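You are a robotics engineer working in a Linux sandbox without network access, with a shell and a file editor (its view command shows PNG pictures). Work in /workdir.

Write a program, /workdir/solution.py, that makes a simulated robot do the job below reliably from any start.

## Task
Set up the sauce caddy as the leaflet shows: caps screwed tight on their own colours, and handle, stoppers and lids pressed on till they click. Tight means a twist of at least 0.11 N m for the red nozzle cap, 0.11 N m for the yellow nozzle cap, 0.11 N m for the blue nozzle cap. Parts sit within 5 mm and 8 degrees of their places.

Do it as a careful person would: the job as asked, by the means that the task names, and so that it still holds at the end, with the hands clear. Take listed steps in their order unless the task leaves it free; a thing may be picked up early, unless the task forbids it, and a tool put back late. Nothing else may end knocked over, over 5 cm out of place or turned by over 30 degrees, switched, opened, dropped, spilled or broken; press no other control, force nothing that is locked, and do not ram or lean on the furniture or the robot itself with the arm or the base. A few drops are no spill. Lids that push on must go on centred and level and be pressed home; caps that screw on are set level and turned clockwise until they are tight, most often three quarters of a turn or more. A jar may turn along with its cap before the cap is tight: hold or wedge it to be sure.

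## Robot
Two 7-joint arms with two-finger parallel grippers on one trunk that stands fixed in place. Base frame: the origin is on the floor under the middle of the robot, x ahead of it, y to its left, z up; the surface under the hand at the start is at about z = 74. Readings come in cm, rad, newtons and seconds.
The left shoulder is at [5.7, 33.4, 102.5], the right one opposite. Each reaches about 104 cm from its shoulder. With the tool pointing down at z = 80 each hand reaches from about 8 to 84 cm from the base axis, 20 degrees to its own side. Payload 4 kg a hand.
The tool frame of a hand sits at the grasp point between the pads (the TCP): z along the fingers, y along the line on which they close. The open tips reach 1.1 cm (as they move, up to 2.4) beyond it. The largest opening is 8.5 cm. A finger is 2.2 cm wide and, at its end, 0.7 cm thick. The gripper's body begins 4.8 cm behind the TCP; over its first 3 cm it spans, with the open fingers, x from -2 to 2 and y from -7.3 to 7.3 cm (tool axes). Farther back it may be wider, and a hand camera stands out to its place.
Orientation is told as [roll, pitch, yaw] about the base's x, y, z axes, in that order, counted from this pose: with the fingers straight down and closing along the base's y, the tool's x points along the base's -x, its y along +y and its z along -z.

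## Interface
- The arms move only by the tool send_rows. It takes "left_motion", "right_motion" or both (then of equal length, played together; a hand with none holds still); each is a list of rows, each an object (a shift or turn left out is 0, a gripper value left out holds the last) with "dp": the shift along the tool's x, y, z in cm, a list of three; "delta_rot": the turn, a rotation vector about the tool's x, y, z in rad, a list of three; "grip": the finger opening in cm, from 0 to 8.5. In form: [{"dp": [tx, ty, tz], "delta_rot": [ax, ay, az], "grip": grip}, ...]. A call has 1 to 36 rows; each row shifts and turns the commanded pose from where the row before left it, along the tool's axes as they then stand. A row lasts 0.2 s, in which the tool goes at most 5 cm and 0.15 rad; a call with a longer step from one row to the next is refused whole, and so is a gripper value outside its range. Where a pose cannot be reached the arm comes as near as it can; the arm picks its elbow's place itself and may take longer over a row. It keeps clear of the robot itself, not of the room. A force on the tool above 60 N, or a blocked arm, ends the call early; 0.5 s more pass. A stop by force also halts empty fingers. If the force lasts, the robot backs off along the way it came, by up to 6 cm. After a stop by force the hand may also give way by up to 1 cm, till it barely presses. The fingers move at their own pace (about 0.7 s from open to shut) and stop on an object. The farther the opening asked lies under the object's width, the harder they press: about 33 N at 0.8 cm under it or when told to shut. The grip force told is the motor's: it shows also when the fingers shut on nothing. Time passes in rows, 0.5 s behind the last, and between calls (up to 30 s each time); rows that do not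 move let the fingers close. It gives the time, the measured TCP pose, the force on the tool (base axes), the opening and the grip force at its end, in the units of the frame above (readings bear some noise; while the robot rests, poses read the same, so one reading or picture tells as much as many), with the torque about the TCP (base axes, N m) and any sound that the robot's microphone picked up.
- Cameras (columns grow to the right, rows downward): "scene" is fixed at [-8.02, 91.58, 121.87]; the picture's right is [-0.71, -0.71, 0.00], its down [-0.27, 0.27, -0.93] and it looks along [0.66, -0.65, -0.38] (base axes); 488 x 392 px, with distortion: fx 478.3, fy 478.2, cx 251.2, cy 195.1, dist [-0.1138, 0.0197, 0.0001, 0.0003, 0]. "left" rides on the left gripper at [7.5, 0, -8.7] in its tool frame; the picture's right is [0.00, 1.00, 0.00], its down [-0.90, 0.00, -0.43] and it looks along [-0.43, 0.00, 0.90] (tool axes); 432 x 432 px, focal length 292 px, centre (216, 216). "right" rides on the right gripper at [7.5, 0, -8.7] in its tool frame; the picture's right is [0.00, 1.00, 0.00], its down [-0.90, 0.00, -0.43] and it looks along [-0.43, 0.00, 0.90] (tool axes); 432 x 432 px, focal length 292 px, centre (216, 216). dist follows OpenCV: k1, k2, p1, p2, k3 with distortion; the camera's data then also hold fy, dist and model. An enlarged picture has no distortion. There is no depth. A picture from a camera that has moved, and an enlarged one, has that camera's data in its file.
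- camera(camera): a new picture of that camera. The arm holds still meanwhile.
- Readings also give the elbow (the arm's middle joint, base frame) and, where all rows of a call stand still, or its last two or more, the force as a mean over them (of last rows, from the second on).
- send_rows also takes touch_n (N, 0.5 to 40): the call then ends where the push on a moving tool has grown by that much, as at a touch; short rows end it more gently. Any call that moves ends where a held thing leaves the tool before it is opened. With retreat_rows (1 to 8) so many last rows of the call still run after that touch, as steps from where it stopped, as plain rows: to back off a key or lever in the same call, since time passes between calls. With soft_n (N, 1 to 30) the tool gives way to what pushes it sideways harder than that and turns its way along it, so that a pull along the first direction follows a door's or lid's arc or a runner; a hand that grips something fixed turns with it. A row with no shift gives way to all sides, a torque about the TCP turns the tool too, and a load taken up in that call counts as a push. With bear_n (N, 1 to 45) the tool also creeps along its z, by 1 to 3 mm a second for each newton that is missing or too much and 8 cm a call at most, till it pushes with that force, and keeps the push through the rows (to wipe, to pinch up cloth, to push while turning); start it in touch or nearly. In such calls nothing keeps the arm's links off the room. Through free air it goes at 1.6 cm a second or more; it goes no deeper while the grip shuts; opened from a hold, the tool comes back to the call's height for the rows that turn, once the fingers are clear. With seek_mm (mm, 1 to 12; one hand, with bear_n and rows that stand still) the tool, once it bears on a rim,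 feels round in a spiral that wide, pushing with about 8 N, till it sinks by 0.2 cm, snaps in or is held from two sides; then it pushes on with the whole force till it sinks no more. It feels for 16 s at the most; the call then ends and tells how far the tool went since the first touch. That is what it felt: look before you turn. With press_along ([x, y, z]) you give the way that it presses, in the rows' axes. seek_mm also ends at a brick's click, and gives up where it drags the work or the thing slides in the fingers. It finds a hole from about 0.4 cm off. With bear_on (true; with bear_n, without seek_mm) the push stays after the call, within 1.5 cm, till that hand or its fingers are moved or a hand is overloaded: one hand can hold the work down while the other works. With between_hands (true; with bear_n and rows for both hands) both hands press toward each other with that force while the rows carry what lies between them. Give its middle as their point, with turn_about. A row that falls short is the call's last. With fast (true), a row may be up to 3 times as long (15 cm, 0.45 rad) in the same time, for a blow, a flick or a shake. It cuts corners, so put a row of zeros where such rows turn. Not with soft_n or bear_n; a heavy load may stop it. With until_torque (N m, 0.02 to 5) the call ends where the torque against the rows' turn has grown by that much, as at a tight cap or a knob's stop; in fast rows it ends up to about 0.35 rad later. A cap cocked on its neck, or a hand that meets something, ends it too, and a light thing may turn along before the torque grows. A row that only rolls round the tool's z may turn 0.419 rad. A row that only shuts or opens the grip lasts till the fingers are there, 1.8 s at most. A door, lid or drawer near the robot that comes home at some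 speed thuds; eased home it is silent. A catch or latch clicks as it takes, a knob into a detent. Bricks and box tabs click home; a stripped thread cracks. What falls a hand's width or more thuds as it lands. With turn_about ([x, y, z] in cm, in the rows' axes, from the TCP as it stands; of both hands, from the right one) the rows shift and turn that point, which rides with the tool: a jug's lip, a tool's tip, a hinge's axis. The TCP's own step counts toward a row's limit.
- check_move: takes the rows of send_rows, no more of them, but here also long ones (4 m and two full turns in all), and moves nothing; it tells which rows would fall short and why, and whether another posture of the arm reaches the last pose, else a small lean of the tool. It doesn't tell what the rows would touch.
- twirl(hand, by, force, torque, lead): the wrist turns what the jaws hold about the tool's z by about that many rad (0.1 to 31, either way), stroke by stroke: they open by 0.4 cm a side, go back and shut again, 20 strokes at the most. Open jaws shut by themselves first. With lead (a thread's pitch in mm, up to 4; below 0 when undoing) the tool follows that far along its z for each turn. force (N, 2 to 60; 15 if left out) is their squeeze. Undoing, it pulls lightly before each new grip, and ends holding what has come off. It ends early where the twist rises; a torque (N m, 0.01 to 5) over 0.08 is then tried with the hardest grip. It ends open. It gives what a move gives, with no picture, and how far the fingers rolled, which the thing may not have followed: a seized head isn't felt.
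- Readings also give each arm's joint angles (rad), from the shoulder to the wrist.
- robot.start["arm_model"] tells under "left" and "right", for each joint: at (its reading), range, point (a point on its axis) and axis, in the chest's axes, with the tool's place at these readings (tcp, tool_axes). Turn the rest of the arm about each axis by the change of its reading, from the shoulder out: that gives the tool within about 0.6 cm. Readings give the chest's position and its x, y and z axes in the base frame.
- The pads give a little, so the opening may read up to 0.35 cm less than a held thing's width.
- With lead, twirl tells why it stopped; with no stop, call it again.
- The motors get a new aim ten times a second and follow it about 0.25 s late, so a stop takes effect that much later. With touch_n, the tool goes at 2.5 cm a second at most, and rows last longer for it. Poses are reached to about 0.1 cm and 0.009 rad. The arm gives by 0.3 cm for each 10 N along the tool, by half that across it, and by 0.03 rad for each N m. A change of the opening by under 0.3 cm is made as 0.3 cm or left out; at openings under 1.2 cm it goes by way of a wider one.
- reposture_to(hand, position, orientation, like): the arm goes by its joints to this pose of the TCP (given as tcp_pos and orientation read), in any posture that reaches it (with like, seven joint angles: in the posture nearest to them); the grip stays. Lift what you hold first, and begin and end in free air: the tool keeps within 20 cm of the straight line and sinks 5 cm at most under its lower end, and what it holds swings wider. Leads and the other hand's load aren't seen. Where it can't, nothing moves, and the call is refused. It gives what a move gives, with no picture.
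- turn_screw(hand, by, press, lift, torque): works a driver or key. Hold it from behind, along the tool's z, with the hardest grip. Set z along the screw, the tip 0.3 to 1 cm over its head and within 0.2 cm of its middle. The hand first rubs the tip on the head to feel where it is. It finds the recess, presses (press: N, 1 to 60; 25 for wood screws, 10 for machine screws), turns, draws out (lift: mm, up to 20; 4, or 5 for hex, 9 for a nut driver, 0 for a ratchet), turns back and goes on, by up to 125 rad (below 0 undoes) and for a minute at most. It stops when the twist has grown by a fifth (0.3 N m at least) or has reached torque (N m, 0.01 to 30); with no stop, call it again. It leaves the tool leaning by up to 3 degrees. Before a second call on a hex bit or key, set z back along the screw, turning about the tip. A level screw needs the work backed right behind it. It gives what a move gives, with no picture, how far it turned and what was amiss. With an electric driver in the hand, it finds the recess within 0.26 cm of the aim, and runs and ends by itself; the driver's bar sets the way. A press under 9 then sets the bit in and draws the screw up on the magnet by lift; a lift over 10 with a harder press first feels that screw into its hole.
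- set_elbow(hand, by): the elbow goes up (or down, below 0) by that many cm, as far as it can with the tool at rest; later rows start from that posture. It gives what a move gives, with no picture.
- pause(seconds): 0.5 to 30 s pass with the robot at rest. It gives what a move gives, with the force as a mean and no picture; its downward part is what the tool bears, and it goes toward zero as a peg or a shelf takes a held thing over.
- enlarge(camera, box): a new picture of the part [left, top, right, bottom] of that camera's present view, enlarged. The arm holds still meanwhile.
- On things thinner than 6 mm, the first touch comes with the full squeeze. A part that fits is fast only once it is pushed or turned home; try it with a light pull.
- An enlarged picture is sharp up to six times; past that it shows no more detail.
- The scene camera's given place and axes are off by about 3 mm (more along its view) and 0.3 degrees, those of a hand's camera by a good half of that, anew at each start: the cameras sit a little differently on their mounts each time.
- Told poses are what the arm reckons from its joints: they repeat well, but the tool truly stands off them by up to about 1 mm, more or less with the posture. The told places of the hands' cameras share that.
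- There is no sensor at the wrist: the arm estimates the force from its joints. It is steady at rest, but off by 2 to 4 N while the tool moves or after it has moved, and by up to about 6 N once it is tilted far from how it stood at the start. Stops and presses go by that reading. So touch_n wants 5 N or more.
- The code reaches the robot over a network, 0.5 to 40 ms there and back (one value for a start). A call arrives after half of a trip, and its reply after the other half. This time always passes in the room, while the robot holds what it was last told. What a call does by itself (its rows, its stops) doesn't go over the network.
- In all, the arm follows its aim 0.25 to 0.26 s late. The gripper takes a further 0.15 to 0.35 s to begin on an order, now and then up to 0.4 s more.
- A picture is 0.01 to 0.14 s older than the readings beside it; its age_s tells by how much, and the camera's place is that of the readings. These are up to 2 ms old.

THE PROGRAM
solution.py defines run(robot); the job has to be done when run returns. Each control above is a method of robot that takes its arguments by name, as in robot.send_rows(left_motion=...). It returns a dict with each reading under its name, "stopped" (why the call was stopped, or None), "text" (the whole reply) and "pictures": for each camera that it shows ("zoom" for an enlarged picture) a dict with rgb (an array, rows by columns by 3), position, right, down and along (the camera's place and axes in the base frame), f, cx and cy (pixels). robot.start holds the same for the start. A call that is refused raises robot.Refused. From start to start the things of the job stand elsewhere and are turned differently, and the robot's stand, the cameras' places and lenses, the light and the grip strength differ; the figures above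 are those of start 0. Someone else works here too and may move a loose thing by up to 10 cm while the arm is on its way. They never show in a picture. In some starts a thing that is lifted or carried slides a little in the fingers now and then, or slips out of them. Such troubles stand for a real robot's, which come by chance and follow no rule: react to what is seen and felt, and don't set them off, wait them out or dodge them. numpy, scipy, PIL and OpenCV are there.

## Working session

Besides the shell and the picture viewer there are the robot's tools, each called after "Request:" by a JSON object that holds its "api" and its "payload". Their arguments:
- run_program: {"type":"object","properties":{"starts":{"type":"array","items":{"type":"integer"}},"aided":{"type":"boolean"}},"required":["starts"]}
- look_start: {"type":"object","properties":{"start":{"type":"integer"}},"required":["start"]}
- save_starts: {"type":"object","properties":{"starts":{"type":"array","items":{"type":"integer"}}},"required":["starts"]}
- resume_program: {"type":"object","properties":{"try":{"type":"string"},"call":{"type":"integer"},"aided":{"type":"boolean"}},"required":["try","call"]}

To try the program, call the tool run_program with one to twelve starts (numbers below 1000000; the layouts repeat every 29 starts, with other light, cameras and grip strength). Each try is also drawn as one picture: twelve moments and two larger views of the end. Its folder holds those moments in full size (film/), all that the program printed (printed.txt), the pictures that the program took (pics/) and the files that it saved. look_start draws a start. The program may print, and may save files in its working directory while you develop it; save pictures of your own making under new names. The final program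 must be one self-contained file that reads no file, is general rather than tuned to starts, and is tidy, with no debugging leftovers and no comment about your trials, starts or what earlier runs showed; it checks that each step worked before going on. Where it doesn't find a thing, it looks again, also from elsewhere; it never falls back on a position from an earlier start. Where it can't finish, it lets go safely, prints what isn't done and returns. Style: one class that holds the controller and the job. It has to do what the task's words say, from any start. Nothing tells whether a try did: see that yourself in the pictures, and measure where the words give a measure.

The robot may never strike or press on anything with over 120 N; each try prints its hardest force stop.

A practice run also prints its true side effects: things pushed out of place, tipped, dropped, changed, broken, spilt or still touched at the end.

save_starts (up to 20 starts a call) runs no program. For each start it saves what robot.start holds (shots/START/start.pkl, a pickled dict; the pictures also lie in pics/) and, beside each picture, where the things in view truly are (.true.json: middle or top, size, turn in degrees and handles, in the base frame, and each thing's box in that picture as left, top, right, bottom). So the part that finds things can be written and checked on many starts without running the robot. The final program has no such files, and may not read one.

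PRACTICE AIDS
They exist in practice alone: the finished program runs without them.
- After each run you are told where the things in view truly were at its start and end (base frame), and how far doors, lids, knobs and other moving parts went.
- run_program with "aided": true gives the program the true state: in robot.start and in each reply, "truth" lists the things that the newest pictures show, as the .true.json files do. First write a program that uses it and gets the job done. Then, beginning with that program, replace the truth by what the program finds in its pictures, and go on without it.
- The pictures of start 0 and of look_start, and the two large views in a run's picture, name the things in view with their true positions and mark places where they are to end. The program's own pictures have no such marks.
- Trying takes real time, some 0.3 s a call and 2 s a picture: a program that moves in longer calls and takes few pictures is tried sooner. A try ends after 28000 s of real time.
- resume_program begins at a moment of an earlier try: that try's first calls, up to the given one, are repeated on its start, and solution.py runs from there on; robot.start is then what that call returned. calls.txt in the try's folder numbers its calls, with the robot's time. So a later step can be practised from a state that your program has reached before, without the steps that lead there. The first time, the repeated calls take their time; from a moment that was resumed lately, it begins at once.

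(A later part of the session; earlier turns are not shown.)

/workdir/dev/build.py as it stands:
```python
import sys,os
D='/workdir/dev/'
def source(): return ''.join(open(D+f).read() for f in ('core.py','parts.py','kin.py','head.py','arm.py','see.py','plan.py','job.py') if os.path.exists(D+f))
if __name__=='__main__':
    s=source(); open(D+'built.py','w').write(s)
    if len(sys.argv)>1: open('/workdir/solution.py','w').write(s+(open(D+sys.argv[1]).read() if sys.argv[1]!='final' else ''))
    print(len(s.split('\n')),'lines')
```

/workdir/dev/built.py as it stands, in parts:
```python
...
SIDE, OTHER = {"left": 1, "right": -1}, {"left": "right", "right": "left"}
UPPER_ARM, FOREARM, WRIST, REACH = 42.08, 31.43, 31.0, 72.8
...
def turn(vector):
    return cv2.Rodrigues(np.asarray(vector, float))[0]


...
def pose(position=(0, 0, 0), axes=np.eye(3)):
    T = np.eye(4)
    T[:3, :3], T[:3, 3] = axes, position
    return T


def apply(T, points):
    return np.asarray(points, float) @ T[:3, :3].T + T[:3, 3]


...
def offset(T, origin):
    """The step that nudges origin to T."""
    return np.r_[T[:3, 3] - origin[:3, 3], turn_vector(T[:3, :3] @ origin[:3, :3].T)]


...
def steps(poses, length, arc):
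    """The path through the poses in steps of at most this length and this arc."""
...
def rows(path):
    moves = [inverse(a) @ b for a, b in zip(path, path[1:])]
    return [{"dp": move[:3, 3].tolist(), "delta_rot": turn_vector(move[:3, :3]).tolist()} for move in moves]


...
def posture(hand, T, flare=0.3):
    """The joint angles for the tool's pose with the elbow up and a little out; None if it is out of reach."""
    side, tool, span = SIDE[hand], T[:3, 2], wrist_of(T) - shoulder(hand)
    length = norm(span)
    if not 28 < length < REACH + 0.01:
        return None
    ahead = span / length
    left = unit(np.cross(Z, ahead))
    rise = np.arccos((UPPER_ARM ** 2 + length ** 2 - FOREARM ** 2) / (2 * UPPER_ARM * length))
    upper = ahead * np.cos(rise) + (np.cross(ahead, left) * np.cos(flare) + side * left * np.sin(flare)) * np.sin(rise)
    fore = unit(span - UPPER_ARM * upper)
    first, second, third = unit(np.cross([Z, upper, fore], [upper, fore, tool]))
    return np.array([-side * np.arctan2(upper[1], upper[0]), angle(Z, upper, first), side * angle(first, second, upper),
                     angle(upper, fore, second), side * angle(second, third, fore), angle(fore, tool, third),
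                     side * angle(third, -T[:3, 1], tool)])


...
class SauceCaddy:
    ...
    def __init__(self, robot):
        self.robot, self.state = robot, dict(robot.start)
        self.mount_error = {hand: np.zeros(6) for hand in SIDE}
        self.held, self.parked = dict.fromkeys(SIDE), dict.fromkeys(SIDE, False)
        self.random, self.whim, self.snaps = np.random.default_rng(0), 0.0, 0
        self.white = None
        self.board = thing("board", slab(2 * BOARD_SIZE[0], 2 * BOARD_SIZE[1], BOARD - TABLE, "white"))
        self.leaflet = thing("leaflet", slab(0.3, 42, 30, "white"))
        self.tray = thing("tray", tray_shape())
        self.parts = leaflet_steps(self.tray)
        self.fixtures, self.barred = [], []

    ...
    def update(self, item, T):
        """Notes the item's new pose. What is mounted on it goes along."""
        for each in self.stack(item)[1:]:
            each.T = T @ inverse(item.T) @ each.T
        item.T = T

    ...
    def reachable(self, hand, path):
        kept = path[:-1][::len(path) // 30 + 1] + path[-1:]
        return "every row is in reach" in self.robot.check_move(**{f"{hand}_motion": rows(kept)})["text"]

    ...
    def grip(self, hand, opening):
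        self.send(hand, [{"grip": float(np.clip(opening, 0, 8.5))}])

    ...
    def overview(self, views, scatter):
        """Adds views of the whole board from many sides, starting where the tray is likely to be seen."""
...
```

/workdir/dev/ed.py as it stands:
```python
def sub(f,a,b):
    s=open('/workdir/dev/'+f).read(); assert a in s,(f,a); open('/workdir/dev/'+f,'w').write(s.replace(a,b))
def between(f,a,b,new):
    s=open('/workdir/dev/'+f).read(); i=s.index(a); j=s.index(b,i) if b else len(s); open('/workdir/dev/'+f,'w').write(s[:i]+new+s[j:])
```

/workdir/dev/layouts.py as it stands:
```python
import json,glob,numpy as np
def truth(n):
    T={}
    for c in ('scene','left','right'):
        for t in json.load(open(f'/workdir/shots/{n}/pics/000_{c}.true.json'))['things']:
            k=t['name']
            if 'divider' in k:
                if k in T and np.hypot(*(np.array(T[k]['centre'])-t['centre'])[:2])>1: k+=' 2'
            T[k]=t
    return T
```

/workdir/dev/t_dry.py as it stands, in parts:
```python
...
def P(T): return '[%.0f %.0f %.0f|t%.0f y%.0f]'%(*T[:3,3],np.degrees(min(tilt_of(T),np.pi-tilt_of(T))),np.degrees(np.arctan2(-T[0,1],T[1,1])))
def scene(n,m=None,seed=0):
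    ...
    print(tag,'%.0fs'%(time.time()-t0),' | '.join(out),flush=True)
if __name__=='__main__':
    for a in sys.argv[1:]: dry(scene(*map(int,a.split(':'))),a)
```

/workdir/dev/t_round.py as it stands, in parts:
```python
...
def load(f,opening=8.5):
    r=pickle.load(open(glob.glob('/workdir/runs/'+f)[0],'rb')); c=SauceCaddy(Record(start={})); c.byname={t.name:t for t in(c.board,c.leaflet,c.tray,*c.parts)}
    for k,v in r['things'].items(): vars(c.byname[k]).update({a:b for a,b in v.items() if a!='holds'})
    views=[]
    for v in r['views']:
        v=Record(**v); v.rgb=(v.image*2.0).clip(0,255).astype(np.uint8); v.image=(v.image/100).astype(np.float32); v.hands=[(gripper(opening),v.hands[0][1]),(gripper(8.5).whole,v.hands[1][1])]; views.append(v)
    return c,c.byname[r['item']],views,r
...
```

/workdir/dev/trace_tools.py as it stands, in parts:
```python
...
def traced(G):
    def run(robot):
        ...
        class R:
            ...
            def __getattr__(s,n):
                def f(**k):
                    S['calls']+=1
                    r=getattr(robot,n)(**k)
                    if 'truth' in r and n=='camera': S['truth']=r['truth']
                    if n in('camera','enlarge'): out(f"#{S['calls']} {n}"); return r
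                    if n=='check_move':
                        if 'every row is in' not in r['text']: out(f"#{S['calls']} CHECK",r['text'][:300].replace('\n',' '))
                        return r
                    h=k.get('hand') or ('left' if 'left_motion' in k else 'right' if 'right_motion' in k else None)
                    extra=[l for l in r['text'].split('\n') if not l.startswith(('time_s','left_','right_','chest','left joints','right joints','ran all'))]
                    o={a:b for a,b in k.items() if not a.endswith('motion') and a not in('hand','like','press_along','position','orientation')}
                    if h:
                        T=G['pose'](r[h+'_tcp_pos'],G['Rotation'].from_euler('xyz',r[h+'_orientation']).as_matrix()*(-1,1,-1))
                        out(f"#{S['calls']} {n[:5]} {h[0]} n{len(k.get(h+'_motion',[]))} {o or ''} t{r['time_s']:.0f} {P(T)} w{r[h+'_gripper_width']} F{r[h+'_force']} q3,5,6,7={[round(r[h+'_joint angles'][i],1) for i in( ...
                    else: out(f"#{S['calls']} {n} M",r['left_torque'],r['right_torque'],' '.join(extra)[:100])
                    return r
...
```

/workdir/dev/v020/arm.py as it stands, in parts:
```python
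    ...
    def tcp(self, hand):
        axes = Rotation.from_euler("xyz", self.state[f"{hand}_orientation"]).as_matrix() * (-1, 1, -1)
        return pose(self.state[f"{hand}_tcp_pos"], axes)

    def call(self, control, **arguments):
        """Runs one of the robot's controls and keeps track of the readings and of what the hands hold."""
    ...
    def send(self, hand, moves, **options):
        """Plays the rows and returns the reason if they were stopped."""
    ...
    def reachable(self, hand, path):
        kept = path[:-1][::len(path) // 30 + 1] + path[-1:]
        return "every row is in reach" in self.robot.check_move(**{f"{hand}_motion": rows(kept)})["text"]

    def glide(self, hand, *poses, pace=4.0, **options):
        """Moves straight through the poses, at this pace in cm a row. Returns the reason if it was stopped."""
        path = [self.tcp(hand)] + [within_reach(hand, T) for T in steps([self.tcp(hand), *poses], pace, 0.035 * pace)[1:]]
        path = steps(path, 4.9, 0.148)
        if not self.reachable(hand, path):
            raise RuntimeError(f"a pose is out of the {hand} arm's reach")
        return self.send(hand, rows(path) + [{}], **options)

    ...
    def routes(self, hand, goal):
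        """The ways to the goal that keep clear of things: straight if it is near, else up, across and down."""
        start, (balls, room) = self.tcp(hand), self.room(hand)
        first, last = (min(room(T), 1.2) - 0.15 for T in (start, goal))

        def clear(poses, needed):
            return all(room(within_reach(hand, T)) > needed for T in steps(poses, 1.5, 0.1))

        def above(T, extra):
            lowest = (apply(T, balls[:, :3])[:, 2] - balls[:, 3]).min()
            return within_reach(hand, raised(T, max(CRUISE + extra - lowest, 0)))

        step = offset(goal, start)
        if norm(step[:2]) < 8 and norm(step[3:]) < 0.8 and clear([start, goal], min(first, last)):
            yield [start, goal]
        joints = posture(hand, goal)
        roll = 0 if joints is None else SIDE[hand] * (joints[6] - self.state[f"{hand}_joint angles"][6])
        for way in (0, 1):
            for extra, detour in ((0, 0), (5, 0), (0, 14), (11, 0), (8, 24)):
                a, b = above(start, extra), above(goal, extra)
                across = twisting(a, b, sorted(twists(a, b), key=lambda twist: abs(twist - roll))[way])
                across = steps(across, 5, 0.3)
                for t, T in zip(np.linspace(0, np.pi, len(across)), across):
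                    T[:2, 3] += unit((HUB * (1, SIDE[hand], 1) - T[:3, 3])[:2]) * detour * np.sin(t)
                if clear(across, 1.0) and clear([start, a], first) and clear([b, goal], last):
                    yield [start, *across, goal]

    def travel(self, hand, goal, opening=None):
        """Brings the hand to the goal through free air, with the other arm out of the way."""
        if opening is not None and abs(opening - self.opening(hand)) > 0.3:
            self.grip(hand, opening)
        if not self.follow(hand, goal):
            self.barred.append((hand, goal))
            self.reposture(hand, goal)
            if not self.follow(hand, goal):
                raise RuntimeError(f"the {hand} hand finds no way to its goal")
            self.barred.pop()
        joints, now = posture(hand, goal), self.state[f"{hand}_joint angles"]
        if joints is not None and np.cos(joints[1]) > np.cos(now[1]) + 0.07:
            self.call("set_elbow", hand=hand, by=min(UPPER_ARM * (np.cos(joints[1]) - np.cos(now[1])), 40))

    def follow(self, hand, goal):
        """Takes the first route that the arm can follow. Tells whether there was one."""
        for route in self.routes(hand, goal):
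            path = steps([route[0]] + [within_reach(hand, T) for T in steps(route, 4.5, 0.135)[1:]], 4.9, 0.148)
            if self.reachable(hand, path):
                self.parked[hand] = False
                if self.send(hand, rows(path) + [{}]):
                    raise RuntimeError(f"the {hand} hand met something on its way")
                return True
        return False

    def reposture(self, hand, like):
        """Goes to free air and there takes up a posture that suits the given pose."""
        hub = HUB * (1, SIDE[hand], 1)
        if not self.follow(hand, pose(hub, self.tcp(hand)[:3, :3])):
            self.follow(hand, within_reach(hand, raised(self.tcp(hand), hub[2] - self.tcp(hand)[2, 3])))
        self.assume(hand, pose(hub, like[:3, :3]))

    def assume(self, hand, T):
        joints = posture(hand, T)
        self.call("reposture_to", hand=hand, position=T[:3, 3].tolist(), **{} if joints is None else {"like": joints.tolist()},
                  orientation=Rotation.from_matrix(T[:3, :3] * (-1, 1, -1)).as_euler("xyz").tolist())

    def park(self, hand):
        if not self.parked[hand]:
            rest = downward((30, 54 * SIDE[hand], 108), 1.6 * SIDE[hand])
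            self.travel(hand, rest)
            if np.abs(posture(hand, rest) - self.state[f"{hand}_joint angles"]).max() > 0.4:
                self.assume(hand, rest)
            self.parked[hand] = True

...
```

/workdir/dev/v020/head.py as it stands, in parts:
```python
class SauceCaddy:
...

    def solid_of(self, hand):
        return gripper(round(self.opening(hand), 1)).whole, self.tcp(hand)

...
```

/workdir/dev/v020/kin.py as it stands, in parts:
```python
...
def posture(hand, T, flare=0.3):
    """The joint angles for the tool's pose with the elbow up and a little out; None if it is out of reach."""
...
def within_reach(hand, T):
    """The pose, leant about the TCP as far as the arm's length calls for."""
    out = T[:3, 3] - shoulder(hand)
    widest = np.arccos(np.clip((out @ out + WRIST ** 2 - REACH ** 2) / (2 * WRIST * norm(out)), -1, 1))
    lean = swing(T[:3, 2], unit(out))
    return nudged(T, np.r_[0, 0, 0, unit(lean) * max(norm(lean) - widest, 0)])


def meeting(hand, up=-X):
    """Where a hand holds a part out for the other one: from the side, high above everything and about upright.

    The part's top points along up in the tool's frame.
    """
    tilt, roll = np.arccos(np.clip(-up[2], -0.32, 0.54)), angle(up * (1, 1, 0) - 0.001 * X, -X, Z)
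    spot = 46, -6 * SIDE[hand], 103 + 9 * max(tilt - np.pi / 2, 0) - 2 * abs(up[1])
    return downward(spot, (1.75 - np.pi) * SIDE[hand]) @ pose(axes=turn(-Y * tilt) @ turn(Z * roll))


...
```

```bash
cd /workdir/runs && sed -n 126,150p 020_start5/calls.txt | tr '\n' ';'; cat > /workdir/dev/seq.py <<'E'
import sys
for d in sys.argv[1:]:
    L=[l.split() for l in open(d+'/calls.txt')]
    s=d
    for i,l in enumerate(L):
        c={'camera':'C','check_move':'.','send_rows':'s','reposture_to':'R','set_elbow':'E','pause':'p','twirl':'W','enlarge':'Z'}[l[3]]
        if i%100==0: s+=f'\n{i+1:3d} {float(l[1]):6.0f} '
        if i%10==0: s+=' '
        s+=c
    print(s)
E
python3 /workdir/dev/seq.py 020_start5 020_start11 020_start15; cat > /workdir/solution.py <<'E'
def run(robot):
    print(robot.start["text"])
E
```

```text
126 189.0 s send_rows;127 207.2 s check_move;128 211.7 s send_rows;129 216.8 s reposture_to;130 217.9 s send_rows;131 218.0 s check_move;132 222.5 s send_rows;133 224.5 s set_elbow;134 224.5 s camera;135 224.6 s check_move;136 228.4 s send_rows;137 230.2 s send_rows;138 230.2 s check_move;139 231.9 s send_rows;140 232.1 s check_move;141 239.8 s send_rows;142 247.2 s send_rows;143 247.4 s check_move;144 255.1 s send_rows;145 262.4 s send_rows;146 264.1 s set_elbow;147 264.1 s camera;148 264.2 s check_move;149 265.5 s send_rows;150 265.5 s check_move;020_start5
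  1      0  CC.sR.sEC. sC.sC.sC.s C.sC.sR.sE C.sC.sC.sC .sC.sCs.sC .ss.s.sC.s Cs.ss.sCs. sC.ss.s.sC .sC.ss.sCs .sC.ssss.s
101    156  .sC.sC.ss. sCs.sC.ss. ssss.s.sRs .sEC.ss.s. ss.ssEC.s. ss.sCs.sC. sC.sCs.ssC .ss.s.sECs .sC.ssss.s .ssR.sC.sC
201    366  s.ss.sC.sE s.sC.sssss .s.sC.sC.s s.sCs.sC.s s.s.sC.sCs ss.ss.sCs. sEC.ss.s.s C.sC.ss.sC .sC.ssssss sssssssss.
301    511  s.sC.ss.sC .sCs.ssEC. sss.sWspsp sps.s.sC.s ss.s.ssR.s C.sCs.ss.s Cs.sC.ssss s.ss.sC.sC .sCs.sC.ss .s.sC.sCs.
401    682  ss.sC.sC.s ssssssssss ss.s.sC.ss ss.sC.sCs. ssEC.sss.s Wspsps.ss. sC.ssss.s. ssR.sC.sCs s.ss.sCs.s sC.ss.s.sC
501    871  .sC.ss.sC. sC.sssssss .s.sC.ss.s C.sCs.ssEC .sss.sWsps ps.ss.sC.s sss.s.ssR. sC.sCs.ss. sCs.sCZs.s C.ss.s.sC.
601   1063  sC.ss.sCs. sC.ss.ssss .ss.sCZs.s C.sss.s.ss C.sCs.ss.s Cs.sC.s.ss s.ss.sCZs. sC.ss.s.sC .sC.ss.sCs .sC.s.ssss
701   1184  .s.sRs.sC. ss.s.sC.sC ss.ss.sCs. sC.ss.s.sC .sC.ss.sCs .sC.ss.s.s C.sCs.ss.s Cs.sEC.sss s.s.sC.sCs s.ss.sCs.s
801   1328  C.sss.sss. s.sRs.ssEC .sss.s.ssC .sC.ss.sCs .sC.s.sss. ss.sC.sC.s C.sR
020_start11
  1      0  CC.sR.sC.s C.sC.sC.sC .sC.sR.sC. ssC.sC.sEC .sC.sCs.sC .ss.s.sC.s Cs.ss.sCs. sC.sssss.s .sC.sCs.ss .sCs.sC.ss
101    160  .s.sC.sC.s s.sCs.sC.s .ssss.s.sR s.sEC.ss.s .sCs.sC.ss s.......sR .sR.sC.s.s s.sCs.sEC. sC.sCs.sC. ss.s.sC.sC
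201    318  ss.ss.sCs. sC.ss.s.sC .sC.ss.sCs .sC.ssss.s .sC.sC.ss. sCs.sC.ss. s.sC.sC.ss .sC.sC.sss ssssssssss ss.s.sC.ss
301    455  s.sC.sCs.s sEC.sss.sW spsps.ss.s C.sss.s.ss R.sC.sCs.s s.sC.sRs.s EC.ss.s.sC .sCs.ss.sC .sC.ssssss sssss.s.sC
401    653  .ss.sC.sCs .ssEC.ssss s.sWspsps. ss.sC.ssss ss.s.ssR.s C.sCs.ss.s Cs.sC.sss. s.sC.sC.ss .sC.sC.sss ssssssssss
501    838  ss.s.sRs.s EC.ss.sC.s Cs.ssEC.ss s.sWspspsp spspsps.ss .sC.ssssss .s.ssR.sC. sCs.ss.sC. sRs.sCZs.s EC.ss.s.sC
601   1028  .sCsss.ss. sCs.sC.s.s sss.ss.sCZ s.sC.ss.s. sC.sCsss.s s.sCs.sC.s .ssss.ss.s CZ.sRs.ssC .ss.s.sEC. sC.ss.sCs.
701   1161  sC.s.sss.s s.sC.ss.s. sEC.sC.ss. sCs.sC.ss. s.ssC.sCs. ss.sCs.ssE C.ss.s.sC. sC.ss.sCs. sC.ssss.s. sC.sCs.ss.
801   1309  sCs.sC.sss s.sss.ss.s EC.ss.s.ss EC.sC.ss.s Cs.sC.ss.s sss.ss.sC. sC.sC.sR
020_start15
  1      0  CC.sR.sC.s C.sC.sC.sC .sC.sR.sEC .sC.sC.sC. sC.sCs.sC. sss.s.sC.s Csss.ss.sC s.sC.sss.s .sC.sC.ss. sCs.sC.ss.
101    150  s.sC.sC.ss .sCs.sC.ss .ssss.ss.s sC.ss.s.sC s.sC.sss.. ....sR.sR. sC.s.ss.sC s.sC.sC.sE C.sRs.sEC. ss.s.sC.sC
201    331  ss.ss.sCs. sC.ss.s.sE C.sC.ss.sC s.sC.ss.s. sEC.sCs.ss .sCs.sC.ss ss.s.sEC.s C.ss.sC.sC .sssssssss ssssssssss
301    481  s.s.sC.ss. sC.sC.ssEC .sss.sWsps ps.ss.sC.s ss.s.ssR.s C.sC.ss.sC .sRs.ssC.s s.s.sC.sCs .ss.sC.sE. sEC.ssssss
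401    678  sssss.s.sC .sss.sC.sC s.ssEC.sss .sWspsps.s .sC.sss.s. ssR.sC.sCs .ss.sCs.sC .ss.s.sC.s C.ss.sC.sC .ssssss.s.
501    865  sC.sss.sC. sCs.ssEC.s ss.sWspsps .ss.sC.sss .s.ssR.sC. sCs.ss.sCs .sCZs.sC.s s.s.sC.sCs .ss.sCs.sC .s.sss.ss.
601   1044  sCZs.sC.ss ss.s.sC.sC .ss.sCs.sC .s.sss.ss. sCZs.sC.ss s.s.sC.sC. ss.sCs.sC. ss.ssss.ss .sC.ss.s.s C.sC.ss.sC
701   1159  s.sC.ss.s. sC.sCs.ss. sCs.sC.ss. s.sC.sCss. ss.sCs.sC. ss.s.sC.sC .ss.sCs.sC .ss.sss.ss .sC.sss.s. sC.sCs.ss.
801   1293  sCs.sC.sss .sss.ss.sC .sC.sC.sR
```

Request:
{"api": "resume_program", "payload": {"try": "020_start5", "call": 142}}

```text
start 5: the program ran to its end; ended at 247 s after 0 calls; force stops 0; side effects: caddy yellow bottle is still touched; picture: runs/021_start5/film.png
truly, at the start (base frame, cm): short orange divider middle [68.4, -17.6, 76.8], turned -91.0 degrees; short orange divider middle [68.1, -32.6, 76.8], turned -91.0 degrees; chilli sauce bottle middle [69.1, 27.7, 80.7], turned -165.0 degrees; peanut sauce bottle middle [81.6, 37.2, 76.3], turned 86.0 degrees; sweet soy sauce bottle middle [63.6, 19.3, 80.7], turned -14.0 degrees; green topping jar middle [69.6, 4.2, 78.2], turned -81.0 degrees; pink topping jar middle [52.5, -40.1, 78.2], turned 0.0 degrees; steel pepper shaker middle [41.5, -32.3, 79.2], turned 158.0 degrees; black carrying handle middle [62.7, -25.0, 81.0], turned -91.0 degrees; red nozzle cap middle [46.5, 42.5, 76.9], turned -69.0 degrees; red tip stopper middle [44.9, 14.0, 75.8], turned -177.0 degrees; yellow nozzle cap middle [46.3, 2.3, 76.9], turned -79.0 degrees; yellow tip stopper middle [40.1, 39.6, 75.0], turned -94.0 degrees; blue nozzle cap middle [41.2, 19.5, 76.9], turned -75.0 degrees; blue tip stopper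 middle [62.2, 42.0, 75.8], turned 123.0 degrees; green jar lid middle [57.3, -30.2, 75.6], turned -54.0 degrees
truly, at the end (base frame, cm): short orange divider middle [58.3, 4.6, 77.2], turned -1.0 degrees; chilli sauce bottle middle [69.1, 27.7, 80.7], turned -165.0 degrees; peanut sauce bottle middle [45.3, -8.1, 109.1], turned -26.0 degrees; sweet soy sauce bottle middle [63.6, 19.4, 80.7], turned -14.0 degrees; green topping jar middle [69.6, 4.2, 78.2], turned -81.0 degrees; pink topping jar middle [52.5, -40.1, 78.2], turned 0.0 degrees; steel pepper shaker middle [41.5, -32.3, 79.2], turned 158.0 degrees; black carrying handle middle [58.2, 1.6, 81.4], turned 89.0 degrees; red nozzle cap middle [46.5, 42.5, 76.9], turned -69.0 degrees; red tip stopper middle [44.9, 14.0, 75.8], turned -177.0 degrees; yellow nozzle cap middle [46.3, 2.3, 76.9], turned -79.0 degrees; yellow tip stopper middle [40.1, 39.6, 75.0], turned -94.0 degrees; blue nozzle cap middle [41.2, 19.5, 76.9], turned -75.0 degrees; blue tip stopper middle [62.2, 42.0, 75.8], turned 123.0 degrees; green jar lid middle [57.3, -30.2, 75.6], turned -54.0 degrees; pink jar lid middle [43.0, -13.3, 75.6], turned 94.0 degrees
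time_s: 247.2
left_tcp_pos: [45.1, -6.69, 106.93]
left_orientation: [3.049, -1.252, 1.82]
left_force: [-2.3, 2.6, -2.3]
left_torque: [0.23, 0.23, 0.16]
left_gripper_width: 4.79
left_finger_force: 38.3
left_joint angles: [-0.422, 2.124, -1.897, 2.11, -0.88, -0.222, -0.262]
left_elbow: [38.29, 49.1, 80.89]
right_tcp_pos: [30.01, -54.01, 107.96]
right_orientation: [-0.007, 0.0, -1.599]
right_force: [1.0, -1.9, -1.2]
right_torque: [0.25, 0.05, -0.06]
right_gripper_width: 0.0
right_finger_force: 31.9
right_joint angles: [-1.915, 0.227, -1.429, 1.696, 0.23, 1.422, 1.997]
right_elbow: [2.0, -41.01, 143.61]
left joints allow a turn about the tool's z of: [5.934, -2.967]
the left upper arm leant on something, up to 81 N
chest position: [-0.0, 0.0, 102.47]
chest axes: [[1.0, 0.0001, 0.0], [-0.0001, 1.0, 0.0001], [0.0, -0.0001, 1.0]]
hardest press of base, trunk or arm so far: 80 N
stops so far: 1
stopped in row 34 (left hand): the arm was blocked (upper arm on something outside); the commanded pose is now the measured one
```

```bash
cd /workdir && python3 dev/build.py final >/dev/null; cd runs; grep -c "leant\|hardest" 01[5-9]*/log.txt | tr '\n' ' '; echo; grep -h "leant" 01[5-9]*/log.txt | cut -c1-260 | head; python3 - <<'E'
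import re,glob
for f in sorted(glob.glob('01[5-9]*/log.txt')):
    out=[]
    for l in open(f):
        m=re.search(r'#(\d+) (\w+) (\w) n(\d+).*?(\[[^\]]*\|t\d+ y-?\d+\]).*q3,5,6,7=\[(.*?)\]',l)
        if m:
            q=[float(x) for x in m[6].split(',')]
            if q[2]<0.5 or abs(q[1])>2.5 or abs(q[3])>2.9 : out.append(f'{m[1]}{m[3]}n{m[4]}{q}')
        m=re.search(r"#(\d+) set_e (\w).*'by': (?:np.float64\()?([\d.]+)",l)
        if m and float(m[3])>14: out.append(f'E{m[1]}{m[2]}:{float(m[3]):.0f}')
    print(f[:-8],' '.join(out)[:500])
E
python3 - <<'E'
import pickle
s=pickle.load(open('/workdir/shots/5/start.pkl','rb'))
for j in s['arm_model']['left'] if isinstance(s['arm_model']['left'],list) else [s['arm_model']['left']]: print(j)
E
```

```text
015_start2/log.txt:0 015_start4/log.txt:0 016_start0/log.txt:0 016_start1/log.txt:0 016_start10/log.txt:0 016_start14/log.txt:0 016_start6/log.txt:0 016_start7/log.txt:0 017_start14/log.txt:0 018_start14/log.txt:0 018_start3/log.txt:0 018_start6/log.txt:0 018_start7/log.txt:0 018_start8/log.txt:0 018_start9/log.txt:0 019_start13/log.txt:0 019_start16/log.txt:0 019_start17/log.txt:0 019_start18/log.txt:0 019_start19/log.txt:0 019_start4/log.txt:0 
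015_start2 268ln27[-1.5, -0.4, 0.0, 2.1] 269ln0[-1.5, -0.4, 0.0, 2.1] E269l:31 272ln9[-1.5, -0.3, -0.1, 2.1] 273ln2[-1.5, -0.3, -0.1, 2.1] 274ln2[-1.5, -0.3, -0.1, 2.1] 275ln1[-1.5, -0.3, -0.2, 2.1] 294ln1[-1.5, -0.3, -0.2, 2.1] 296ln7[-1.4, -0.3, 0.0, 2.0] 380rn27[-1.5, -0.4, 0.0, 2.0] E381r:27 384rn11[0.0, -2.0, 1.5, 3.0] 385rn1[0.0, -2.0, 1.5, 3.0] 404rn1[0.0, -2.0, 1.5, 3.0] 406rn7[0.2, -1.7, 1.7, 3.1] 481ln27[-1.5, -0.4, 0.0, 2.1] 482ln0[-1.5, -0.4, 0.0, 2.1] E482l:31 485ln10[-1.5, -0.3, -0.2, 2.1] 48
015_start4 149ln9[-2.2, -0.4, 0.8, 3.0] 150ln1[-2.2, -0.4, 0.8, 3.0] 277rn27[-1.5, -0.4, -0.1, 2.2] 278rn0[-1.0, 1.4, -0.6, 0.3] E278r:33 281rn10[-1.0, 1.1, -0.7, 0.4] 282rn1[-1.0, 1.1, -0.7, 0.5] 307rn1[-1.0, 1.1, -0.7, 0.4] 309rn7[-1.0, 1.5, -0.6, 0.2] 384rn27[-1.5, -0.5, -0.1, 2.2] 385rn0[-1.1, 1.4, -0.5, 0.3] E385r:33 388rn10[-1.1, 1.1, -0.6, 0.5] 389rn2[-1.1, 1.1, -0.6, 0.5] 390rn1[-1.1, 1.1, -0.6, 0.5] 409rn1[-1.1, 1.1, -0.6, 0.5] 411rn7[-1.1, 1.5, -0.5, 0.2] 487rn27[-1.5, -0.5, -0.1, 2.3] 488rn0[-1.
016_start0 274rn27[-1.5, -0.4, -0.0, 2.1] 275rn0[-1.5, -0.4, -0.0, 2.1] E275r:31 278rn9[-1.6, -0.4, -0.2, 2.2] 279rn2[-1.6, -0.4, -0.1, 2.2] 280rn1[-1.6, -0.4, -0.1, 2.2] 315rn1[-1.6, -0.4, -0.2, 2.2] 317rn7[-1.4, -0.4, 0.1, 2.1] 391rn27[-1.5, -0.4, 0.0, 2.1] 392rn0[-1.5, -0.4, 0.0, 2.1] E392r:31 395rn9[-1.6, -0.5, -0.2, 2.2] 396rn1[-1.6, -0.5, -0.2, 2.2] 414rn1[-1.6, -0.5, -0.2, 2.2] 416rn7[-1.4, -0.4, 0.1, 2.2] 537rn27[-1.5, -0.4, 0.0, 2.2] 538rn0[-1.5, -0.4, 0.0, 2.2] E538r:31 541rn9[-1.6, -0.4, -0.2, 2
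016_start1 262rn27[-1.5, -0.4, -0.1, 2.2] 263rn0[-1.0, 1.4, -0.6, 0.3] E263r:33 266rn9[-1.0, 1.1, -0.7, 0.4] 267rn1[-1.0, 1.1, -0.7, 0.4] 287rn1[-1.0, 1.1, -0.7, 0.4] 289rn6[-1.1, 1.5, -0.6, 0.2] 364rn27[-1.5, -0.4, -0.1, 2.2] 365rn0[-1.1, 1.4, -0.6, 0.3] E365r:33 368rn9[-1.1, 1.1, -0.6, 0.5] 369rn1[-1.1, 1.1, -0.6, 0.5] 388rn1[-1.1, 1.1, -0.6, 0.5] 390rn6[-1.1, 1.5, -0.5, 0.2] 469rn27[-1.5, -0.4, -0.1, 2.2] 470rn0[-1.0, 1.4, -0.6, 0.3] E470r:33 473rn10[-1.0, 1.1, -0.7, 0.5] 474rn1[-1.0, 1.1, -0.7, 0.5] 49
016_start10 278ln27[-1.5, -0.4, -0.0, 2.1] 279ln0[-1.2, 1.5, -0.4, 0.1] E279l:31 282ln9[-1.2, 1.1, -0.5, 0.4] 283ln1[-1.2, 1.1, -0.5, 0.4] 310ln1[-1.2, 1.1, -0.5, 0.4] 312ln7[-1.2, 1.6, -0.3, 0.1] 324ln8[-1.1, 2.2, -1.1, -0.8] 422ln27[-1.5, -0.4, -0.0, 2.1] 423ln0[-1.5, -0.3, -0.0, 2.1] E423l:32 426ln9[-1.5, -0.3, -0.2, 2.1] 427ln2[-1.5, -0.3, -0.2, 2.1] 428ln1[-1.5, -0.3, -0.2, 2.1] 449ln1[-1.5, -0.3, -0.2, 2.1] 451ln7[-1.4, -0.3, 0.0, 2.0] 521ln27[-1.5, -0.3, -0.0, 2.0] 522ln0[-1.1, 1.5, -0.5, 0.1] E522l:
016_start14 
016_start6 E609l:16 733ln27[-1.5, -0.4, -0.1, 2.2] 734ln0[-1.1, 1.4, -0.6, 0.3] E734l:33 737ln10[-1.0, 1.1, -0.7, 0.5] 738ln1[-1.0, 1.1, -0.7, 0.5]
016_start7 
017_start14 
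018_start14 
018_start3 554ln10[0.0, -0.0, 0.4, 0.2] 555ln2[0.0, -0.0, 0.4, 0.2] 556ln1[0.0, -0.0, 0.4, 0.2]
018_start6 163ln36[-0.7, -0.9, 0.4, 1.3] E165l:23 696rn12[-0.3, 0.3, 0.4, -0.2] 697rn1[-0.3, 0.3, 0.4, -0.2]
018_start7 
018_start8 
018_start9 677ln34[0.6, 0.1, 0.3, 2.4] 680ln4[0.6, 0.1, 0.3, 2.4] 683ln8[0.6, 0.2, 0.2, 2.3] 684ln1[0.6, 0.2, 0.2, 2.3] 686ln7[0.7, 0.2, 0.2, 2.3]
019_start13 277ln10[0.2, 1.5, 0.4, 0.5] 278ln2[0.2, 1.5, 0.4, 0.5] 279ln1[0.2, 1.5, 0.4, 0.5] 281ln4[0.2, 1.4, 0.4, 0.6] 283ln30[-1.8, 3.0, 0.1, 2.1] 293ln1[-1.8, 3.0, 0.1, 2.1] 295ln7[-1.6, 2.6, -0.1, 2.5] 300ln36[-1.0, 2.9, -1.6, -0.4] 301ln10[0.1, 3.1, -1.4, -0.7] 314ln17[-0.0, 3.1, -1.4, -1.7] E1361l:23
019_start16 291ln4[-2.5, 0.1, 0.4, 0.3] 311ln4[-2.5, 0.1, 0.4, 0.3] 314ln11[-2.5, 0.1, 0.4, 0.3] 315ln1[-2.5, 0.1, 0.4, 0.3] 317ln4[-2.5, 0.1, 0.4, 0.4] 428ln10[-2.4, -0.1, 1.3, 3.0] 529ln10[-2.4, -0.2, 1.3, 3.0] 627ln10[-2.4, -0.2, 1.3, 3.0] 726ln10[-2.4, -0.1, 1.3, 3.0] 830ln10[-2.4, -0.2, 1.3, 3.0] 944ln10[-2.4, -0.1, 1.3, 3.0] 1044ln10[-2.4, -0.2, 1.3, 3.0] 1102ln10[-2.4, -0.2, 1.3, 3.0] 1203ln10[-2.4, -0.2, 1.3, 3.0] 1261ln10[-2.4, -0.2, 1.3, 3.0] 1362ln10[-2.4, -0.2, 1.3, 3.0] 1421ln10[-2.4, -0.2, 1.3
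019_start17 613ln10[-2.3, -0.0, 1.3, 3.0] 712ln10[-2.4, -0.0, 1.3, 3.0] 808ln10[-2.4, -0.0, 1.3, 3.0] 905ln10[-2.4, -0.0, 1.3, 3.0] 1012ln10[-2.3, -0.0, 1.3, 3.0] 1126ln10[-2.3, -0.0, 1.3, 3.0] 1361ln10[-2.3, -0.0, 1.3, 3.0] 1457ln10[-2.3, -0.0, 1.3, 3.0] 1519ln10[-2.2, -0.1, 1.3, 3.0] 1659ln10[-2.4, -0.0, 1.3, 3.0]
019_start18 290ln4[-2.6, 0.3, 0.4, 0.3] 293ln10[-2.6, 0.3, 0.4, 0.4] 294ln2[-2.6, 0.3, 0.4, 0.3] 295ln2[-2.7, 0.3, 0.4, 0.4] 296ln1[-2.7, 0.3, 0.4, 0.4] 298ln4[-2.7, 0.3, 0.4, 0.4] 433ln10[-2.5, -0.2, 1.4, 3.0] 532ln10[-2.5, -0.2, 1.4, 3.0] 630ln10[-2.4, -0.2, 1.4, 3.0] 730ln10[-2.5, -0.2, 1.4, 3.0] E851l:17 887ln10[-2.5, -0.2, 1.4, 3.0] 1042ln10[-2.4, -0.2, 1.4, 3.0] 1199ln10[-2.5, -0.2, 1.4, 3.0] 1661ln10[-2.5, -0.2, 1.4, 3.0] 1819ln10[-2.5, -0.2, 1.4, 3.0]
019_start19 655ln11[-2.8, -0.5, 0.4, 3.1] 656ln2[-2.8, -0.5, 0.4, 3.1] 657ln2[-2.8, -0.5, 0.4, 3.1] 658ln1[-2.8, -0.5, 0.4, 3.1] 660ln4[-2.7, -0.4, 0.5, 3.0] 704ln10[-2.6, -0.1, 1.3, 3.1] 882ln10[-2.6, -0.1, 1.3, 3.1] 979ln10[-2.6, -0.1, 1.3, 3.1] 1076ln10[-2.6, -0.1, 1.3, 3.1] 1175ln10[-2.6, -0.1, 1.3, 3.1] 1305ln10[-2.6, -0.1, 1.3, 3.1] 1434ln10[-2.6, -0.1, 1.3, 3.1] 1555ln10[-2.6, -0.1, 1.3, 3.1] 1653ln10[-2.6, -0.1, 1.3, 3.1] 1713ln10[-2.6, -0.1, 1.3, 3.1] 1811ln10[-2.6, -0.1, 1.3, 3.1] 1874ln10[-2.6, -
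019_start4 280rn12[0.2, 0.0, 0.4, -0.5] 281rn1[0.2, 0.0, 0.4, -0.5] 884ln16[-2.6, -0.2, 1.4, 3.1] 1176rn10[0.1, -0.1, 0.4, -0.8] 1177rn2[0.1, -0.1, 0.4, -0.8] 1178rn1[0.1, -0.1, 0.4, -0.8]
{'at': [-0.48573, 0.64141, -1.32156, 1.39487, 0.61872, 1.56521, 2.35969], 'range': [[-3.05433, 3.05433], [-2.19911, 2.19911], [-3.05433, 3.05433], [0.03491, 2.53073], [-3.05433, 3.05433], [-2.04204, 2.04204], [-3.05433, 3.05433]], 'point': [[6.0, 33.0, -12.84], [5.75, 33.48, 0.0], [16.58, 39.92, 16.86], [27.35, 45.42, 34.08], [41.79, 30.38, 34.35], [49.3, 22.91, 34.29], [49.3, 22.89, 17.55]], 'axis': [[0.0, 0.0, -1.0], [-0.4668, 0.8844, 0.0], [0.5292, 0.2793, 0.8012], [0.5715, 0.5806, -0.5799], [0.7101, -0.7041, -0.0051], [0.7041, 0.7101, 0.0002], [0.0005, -0.0003, -1.0]], 'slides': [False, False, False, False, False, False, False], 'tcp': [49.3, 22.89, 3.34], 'tool_axes': [[-1.0, -0.0008, -0.0005], [-0.0008, 1.0, -0.0003], [0.0005, -0.0003, -1.0]]}
```

```bash
cd /workdir/dev && python3 - <<'E'
from ed import *
between('arm.py','''        joints, now = posture(hand, goal), self.state''','''    def reposture(''','''
    def follow(self, hand, goal):
        """Takes the first route that the arm can follow with its elbow up. Tells whether it got to the goal."""
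        for route in self.routes(hand, goal):
            path = feasible(hand, steps(route, 4.5, 0.135))
            if keeps_posture(hand, path, self.joints(hand)) and self.reachable(hand, path):
                break
        else:
            return False
        self.parked[hand], count = False, 35 if min(map(tilt_of, path)) > np.pi - 0.5 else 7
        for first in range(0, len(path) - 1, count):
            leg = path[first:first + count + 1]
            if first and not self.reachable(hand, leg):
                return False
            if self.send(hand, rows(leg) + [{}]):
                raise RuntimeError(f"the {hand} hand met something on its way")
            self.lift_elbow(hand, leg[-1])
        return True

    def lift_elbow(self, hand, T):
        joints = posture(hand, T)
        sag = 0 if joints is None else UPPER_ARM * (np.cos(joints[1]) - np.cos(self.joints(hand)[1]))
        if sag > 3:
            self.call("set_elbow", hand=hand, by=min(sag, 40))

''')
sub('arm.py','''        path = [self.tcp(hand)] + [within_reach(hand, T) for T in steps([self.tcp(hand), *poses], pace, 0.035 * pace)[1:]]
        path = steps(path, 4.9, 0.148)
''','''        path = feasible(hand, steps([self.tcp(hand), *poses], pace, 0.035 * pace))
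''')
sub('arm.py','''self.state[f"{hand}_joint angles"][6])''','''self.joints(hand)[6])''')
sub('arm.py','''posture(hand, rest) - self.state[f"{hand}_joint angles"])''','''posture(hand, rest) - self.joints(hand))''')
sub('head.py','''    def solid_of(''','''    def joints(self, hand):
        return np.array(self.state[f"{hand}_joint angles"])

    def solid_of(''')
sub('kin.py','''def meeting(''','''def feasible(hand, path):
    """The path, leant where it is too far away, in steps that one row can take."""
    return steps(path[:1] + [within_reach(hand, T) for T in path[1:]], 4.9, 0.148)


def keeps_posture(hand, path, joints):
    """Whether a path that turns the tool leaves the wrist unflipped and within its range while the elbow is up."""
    if sum(norm(offset(b, a)[3:]) for a, b in zip(path, path[1:])) < 0.6:
        return True
    postures = [each for each in (posture(hand, T) for T in path) if each is not None]
    wrist = np.unwrap([joints, *postures], axis=0)[:, 4:]
    return (np.abs(wrist) < (3.1, 2.1, 3.2)).all() and joints[5] > 0 and (np.abs(np.diff(wrist[1:], axis=0)) < 0.45).all()


def meeting(''')
E
cat ed.py; sed -n '/def travel/,/def assume/p' arm.py
```

```text
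def sub(f,a,b):
    s=open('/workdir/dev/'+f).read(); assert a in s,(f,a); open('/workdir/dev/'+f,'w').write(s.replace(a,b))
def between(f,a,b,new):
    s=open('/workdir/dev/'+f).read(); i=s.index(a); j=s.index(b,i) if b else len(s); open('/workdir/dev/'+f,'w').write(s[:i]+new+s[j:])
    def travel(self, hand, goal, opening=None):
        """Brings the hand to the goal through free air, with the other arm out of the way."""
        if opening is not None and abs(opening - self.opening(hand)) > 0.3:
            self.grip(hand, opening)
        if not self.follow(hand, goal):
            self.barred.append((hand, goal))
            self.reposture(hand, goal)
            if not self.follow(hand, goal):
                raise RuntimeError(f"the {hand} hand finds no way to its goal")
            self.barred.pop()

    def follow(self, hand, goal):
        """Takes the first route that the arm can follow with its elbow up. Tells whether it got to the goal."""
        for route in self.routes(hand, goal):
            path = feasible(hand, steps(route, 4.5, 0.135))
            if keeps_posture(hand, path, self.joints(hand)) and self.reachable(hand, path):
                break
        else:
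            return False
        self.parked[hand], count = False, 35 if min(map(tilt_of, path)) > np.pi - 0.5 else 7
        for first in range(0, len(path) - 1, count):
            leg = path[first:first + count + 1]
            if first and not self.reachable(hand, leg):
                return False
            if self.send(hand, rows(leg) + [{}]):
                raise RuntimeError(f"the {hand} hand met something on its way")
            self.lift_elbow(hand, leg[-1])
        return True

    def lift_elbow(self, hand, T):
        joints = posture(hand, T)
        sag = 0 if joints is None else UPPER_ARM * (np.cos(joints[1]) - np.cos(self.joints(hand)[1]))
        if sag > 3:
            self.call("set_elbow", hand=hand, by=min(sag, 40))

    def reposture(self, hand, like):
        """Goes to free air and there takes up a posture that suits the given pose."""
        hub = HUB * (1, SIDE[hand], 1)
        if not self.follow(hand, pose(hub, self.tcp(hand)[:3, :3])):
            self.follow(hand, within_reach(hand, raised(self.tcp(hand), hub[2] - self.tcp(hand)[2, 3])))
        self.assume(hand, pose(hub, like[:3, :3]))

    def assume(self, hand, T):
```

```bash
cd /workdir/dev && python3 build.py && cat > t_kin.py <<'E'
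"""whole job on a kinematic fake robot (min-norm differential IK): t_kin.py LAYOUT[:STATION[:SEED]] ..."""
from t_dry import *
import built
class Fake:
    class Refused(Exception): pass
    def __init__(s,start):
        s.start=start; s.M=start['arm_model']; s.q={h:np.array(start[h+'_joint angles']) for h in SIDE}; s.w=dict.fromkeys(SIDE,8.5); s.stop=dict.fromkeys(SIDE,0)
        s.T={h:s.fk(h,s.q[h])[0] for h in SIDE}; s.n=dict(R=0,E=0,s=0,fail=0); s.low=(999,''); s.tag=''; s.start={**start,**s.reply()}
    def fk(s,h,q):
        M=s.M[h]; A=pose((0,0,102.48)); P=[];W=[]
        for i in range(7):
            p=np.array(M['point'][i]); w=np.array(M['axis'][i]); P.append(apply(A,p)); W.append(A[:3,:3]@w); R=turn(w*(q[i]-M['at'][i])); A=A@pose(p-R@p,R)
        T=A@pose(M['tcp'],np.array(M['tool_axes']).T); P=np.array(P);W=np.array(W)
        return T,np.vstack([np.cross(W,T[:3,3]-P).T/100,W.T*0.3]),P[3]
    def ik(s,h,q,T,n=12):
        lo,hi=np.array(s.M[h]['range']).T
        for _ in range(n):
            U,J,_e=s.fk(h,q); e=offset(T,U)*(.01,.01,.01,.3,.3,.3)
            if norm(e)<3e-4: break
            free=np.ones(7)
            for _ in range(3):
                Jf=J*free; d=Jf.T@np.linalg.solve(Jf@Jf.T+1e-4*np.eye(6),e); out=((q+d<lo)&(q<=lo+1e-6))|((q+d>hi)&(q>=hi-1e-6))
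                if not out.any(): break
                free[out]=0
            q=np.clip(q+d*min(1,.4/abs(d).max()),lo,hi)
        e=offset(T,s.fk(h,q)[0]); return q,norm(e[:3])<.9 and norm(e[3:])<.04
    def reply(s,text=''):
        r=dict(text=text,stopped=None)
        for h in SIDE:
            r.update({h+'_tcp_pos':s.T[h][:3,3],h+'_orientation':Rotation.from_matrix(s.T[h][:3,:3]*(-1,1,-1)).as_euler('xyz'),h+'_joint angles':s.q[h],h+'_gripper_width':s.w[h],h+'_torque':[0,0,0]})
        return r
    def play(s,k,real):
        h='left' if 'left_motion' in k else 'right'; T,q=s.T[h],s.q[h]
        for r in k[h+'_motion']:
            U=T@pose(r.get('dp',(0,0,0)),turn(r.get('delta_rot',(0,0,0))))
            for V in steps([T,U],5,.15)[1:]:
                q,ok=s.ik(h,q,V)
                if not ok: return False
                if real: s.low=min(s.low,(round(s.fk(h,q)[2][2]),s.tag))
            T=U
            if real:
                s.T[h],s.q[h]=T,q
                if 'grip' in r: s.w[h]=max(r['grip'],s.stop[h])
        return True
    def check_move(s,**k):
        ok=s.play(k,False); s.n['fail']+=not ok; return dict(text='every row is in reach' if ok else 'no')
    def send_rows(s,**k):
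        s.n['s']+=1; return s.reply('out of reach' if not s.play(k,True) else 'snap' if k.get('bear_n')==18 else '')
    def reposture_to(s,hand,position,orientation,like=None):
        s.n['R']+=1; T=pose(position,Rotation.from_euler('xyz',orientation).as_matrix()*(-1,1,-1)); q,ok=s.ik(hand,np.array(like if like else s.q[hand]),T,60)
        if not ok: raise s.Refused('reposture')
        s.q[hand],s.T[hand]=q,T; return s.reply()
    def set_elbow(s,hand,by):
        s.n['E']+=1; q=s.q[hand]; z=s.fk(hand,q)[2][2]+by
        for _ in range(80):
            _,J,e=s.fk(hand,q); n=np.linalg.svd(J)[2][-1]*.05
            n*=np.sign(s.fk(hand,q+n)[2][2]-e[2]); q2,ok=s.ik(hand,np.clip(q+n,*np.array(s.M[hand]['range']).T),s.T[hand])
            if e[2]>z or not ok or s.fk(hand,q2)[2][2]<e[2]+.02: break
            q=q2
        s.q[hand]=q; return s.reply()
    def twirl(s,**k): return s.reply()
class Dry(SauceCaddy):
    def look(s,hand): return None
    def match(s,*a): return 1
    def refit(s,*a): return True
    def refit_load(s,*a): pass
    def check_hanging(s,*a): pass
    def twist_test(s,h): s.grip(h,5.8); return 1
    def identify(s,*a): return True
    def clearest(s,*a): return [1]
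    def survey(s): s.overview([],0)
    def check_ends(s,p):
        try: super().check_ends(p)
        except AttributeError: pass
    def close_on(s,h,p,w):
        s.robot.stop[h]=w; r=super().close_on(h,p,w); s.robot.stop[h]=0; return r
    def persist(s,p): s.robot.tag=p.name; super().persist(p)
    def reposture(s,h,like): s.notes.append(f'R:{s.robot.tag}'+'*'*bool(s.held[h])); super().reposture(h,like)
    def attempt(s,action,*a):
        try: action(*a); return True
        except (RuntimeError,Fake.Refused) as e:
            import traceback; s.notes.append(f'!{s.robot.tag}: {e} '+'>'.join(f.name for f in traceback.extract_tb(e.__traceback__)[2:])); return False
def make(c):
    d=Dry(Fake(c.robot.start)); d.notes=[]
    for k in('board','tray','leaflet','parts','fixtures'): setattr(d,k,getattr(c,k))
    return d
if __name__=='__main__':
    for a in sys.argv[1:]:
        t=time.time(); d=make(scene(*map(int,a.split(':')))); built.print=lambda s:'Not' in s and d.notes.append(s); d.run(); print(a,'%.0fs'%(time.time()-t),d.robot.n,'elbow',d.robot.low,' | '.join(d.notes),flush=True)
E
export OMP_NUM_THREADS=1; (timeout 550 python3 t_kin.py 5 11 15 7 > /tmp/dry1.txt 2>&1 & timeout 550 python3 t_kin.py 14 18 0 1 > /tmp/dry2.txt 2>&1; wait; cat /tmp/dry1.txt /tmp/dry2.txt)
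```

```text
1794 lines
5 42s {'R': 12, 'E': 11, 's': 412, 'fail': 0} elbow (114, 'pink lid') 
11 43s {'R': 13, 'E': 15, 's': 418, 'fail': 0} elbow (114, 'left divider') 
15 40s {'R': 10, 'E': 9, 's': 411, 'fail': 0} elbow (112, 'peanut bottle') 
7 90s {'R': 15, 'E': 12, 's': 429, 'fail': 0} elbow (120, 'yellow stopper') 
14 36s {'R': 8, 'E': 6, 's': 398, 'fail': 0} elbow (115, 'green lid') 
18 79s {'R': 11, 'E': 12, 's': 427, 'fail': 1} elbow (116, 'blue stopper') !shaker: a pose is out of the right arm's reach bring>pick>reach_for>glide
0 43s {'R': 13, 'E': 11, 's': 424, 'fail': 0} elbow (113, 'pink lid') 
```

```bash
cd /workdir/dev && export OMP_NUM_THREADS=1; timeout -s INT 150 python3 - <<'E' 2>&1 | tail -30
from t_kin import *
d=make(scene(1))
try: d.run()
finally: print(d.notes)
E
```

```text
  File "/workdir/dev/t_kin.py", line 80, in attempt
    try: action(*a); return True
         ~~~~~~^^^^
  File "/workdir/dev/built.py", line 1713, in install
    self.bring(each)
    ~~~~~~~~~~^^^^^^
  File "/workdir/dev/built.py", line 1597, in bring
    move, snaps = self.next_move(part), self.snaps
                  ~~~~~~~~~~~~~~^^^^^^
  File "/workdir/dev/built.py", line 1446, in next_move
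    best = self.best_move(part, part.T, stops, limit) or best
           ~~~~~~~~~~~~~~^^^^^^^^^^^^^^^^^^^^^^^^^^^^
  File "/workdir/dev/built.py", line 1362, in best_move
    for move in self.moves(part, source, hands, lambda: limit, giver):
                ~~~~~~~~~~^^^^^^^^^^^^^^^^^^^^^^^^^^^^^^^^^^^^^^^^^^^
  File "/workdir/dev/built.py", line 1350, in moves
    taking, tool = self.best_pick(hand, part, source, tools, way.width + spare, limit() - cost, giver)
                   ~~~~~~~~~~~~~~^^^^^^^^^^^^^^^^^^^^^^^^^^^^^^^^^^^^^^^^^^^^^^^^^^^^^^^^^^^^^^^^^^^^^
  File "/workdir/dev/built.py", line 1291, in best_pick
    lean = offset(within_reach(hand, raised(tool, 2.5)), tool) * (0, 0, 0, 1, 1, 1)
           ~~~~~~^^^^^^^^^^^^^^^^^^^^^^^^^^^^^^^^^^^^^^^^^^^^^
  File "/workdir/dev/built.py", line 57, in offset
    return np.r_[T[:3, 3] - origin[:3, 3], turn_vector(T[:3, :3] @ origin[:3, :3].T)]
           ~~~~~^^^^^^^^^^^^^^^^^^^^^^^^^^^^^^^^^^^^^^^^^^^^^^^^^^^^^^^^^^^^^^^^^^^^^
    item_ndim = np.ndim(item)
    def _ndim_dispatcher(a):
    
KeyboardInterrupt
```

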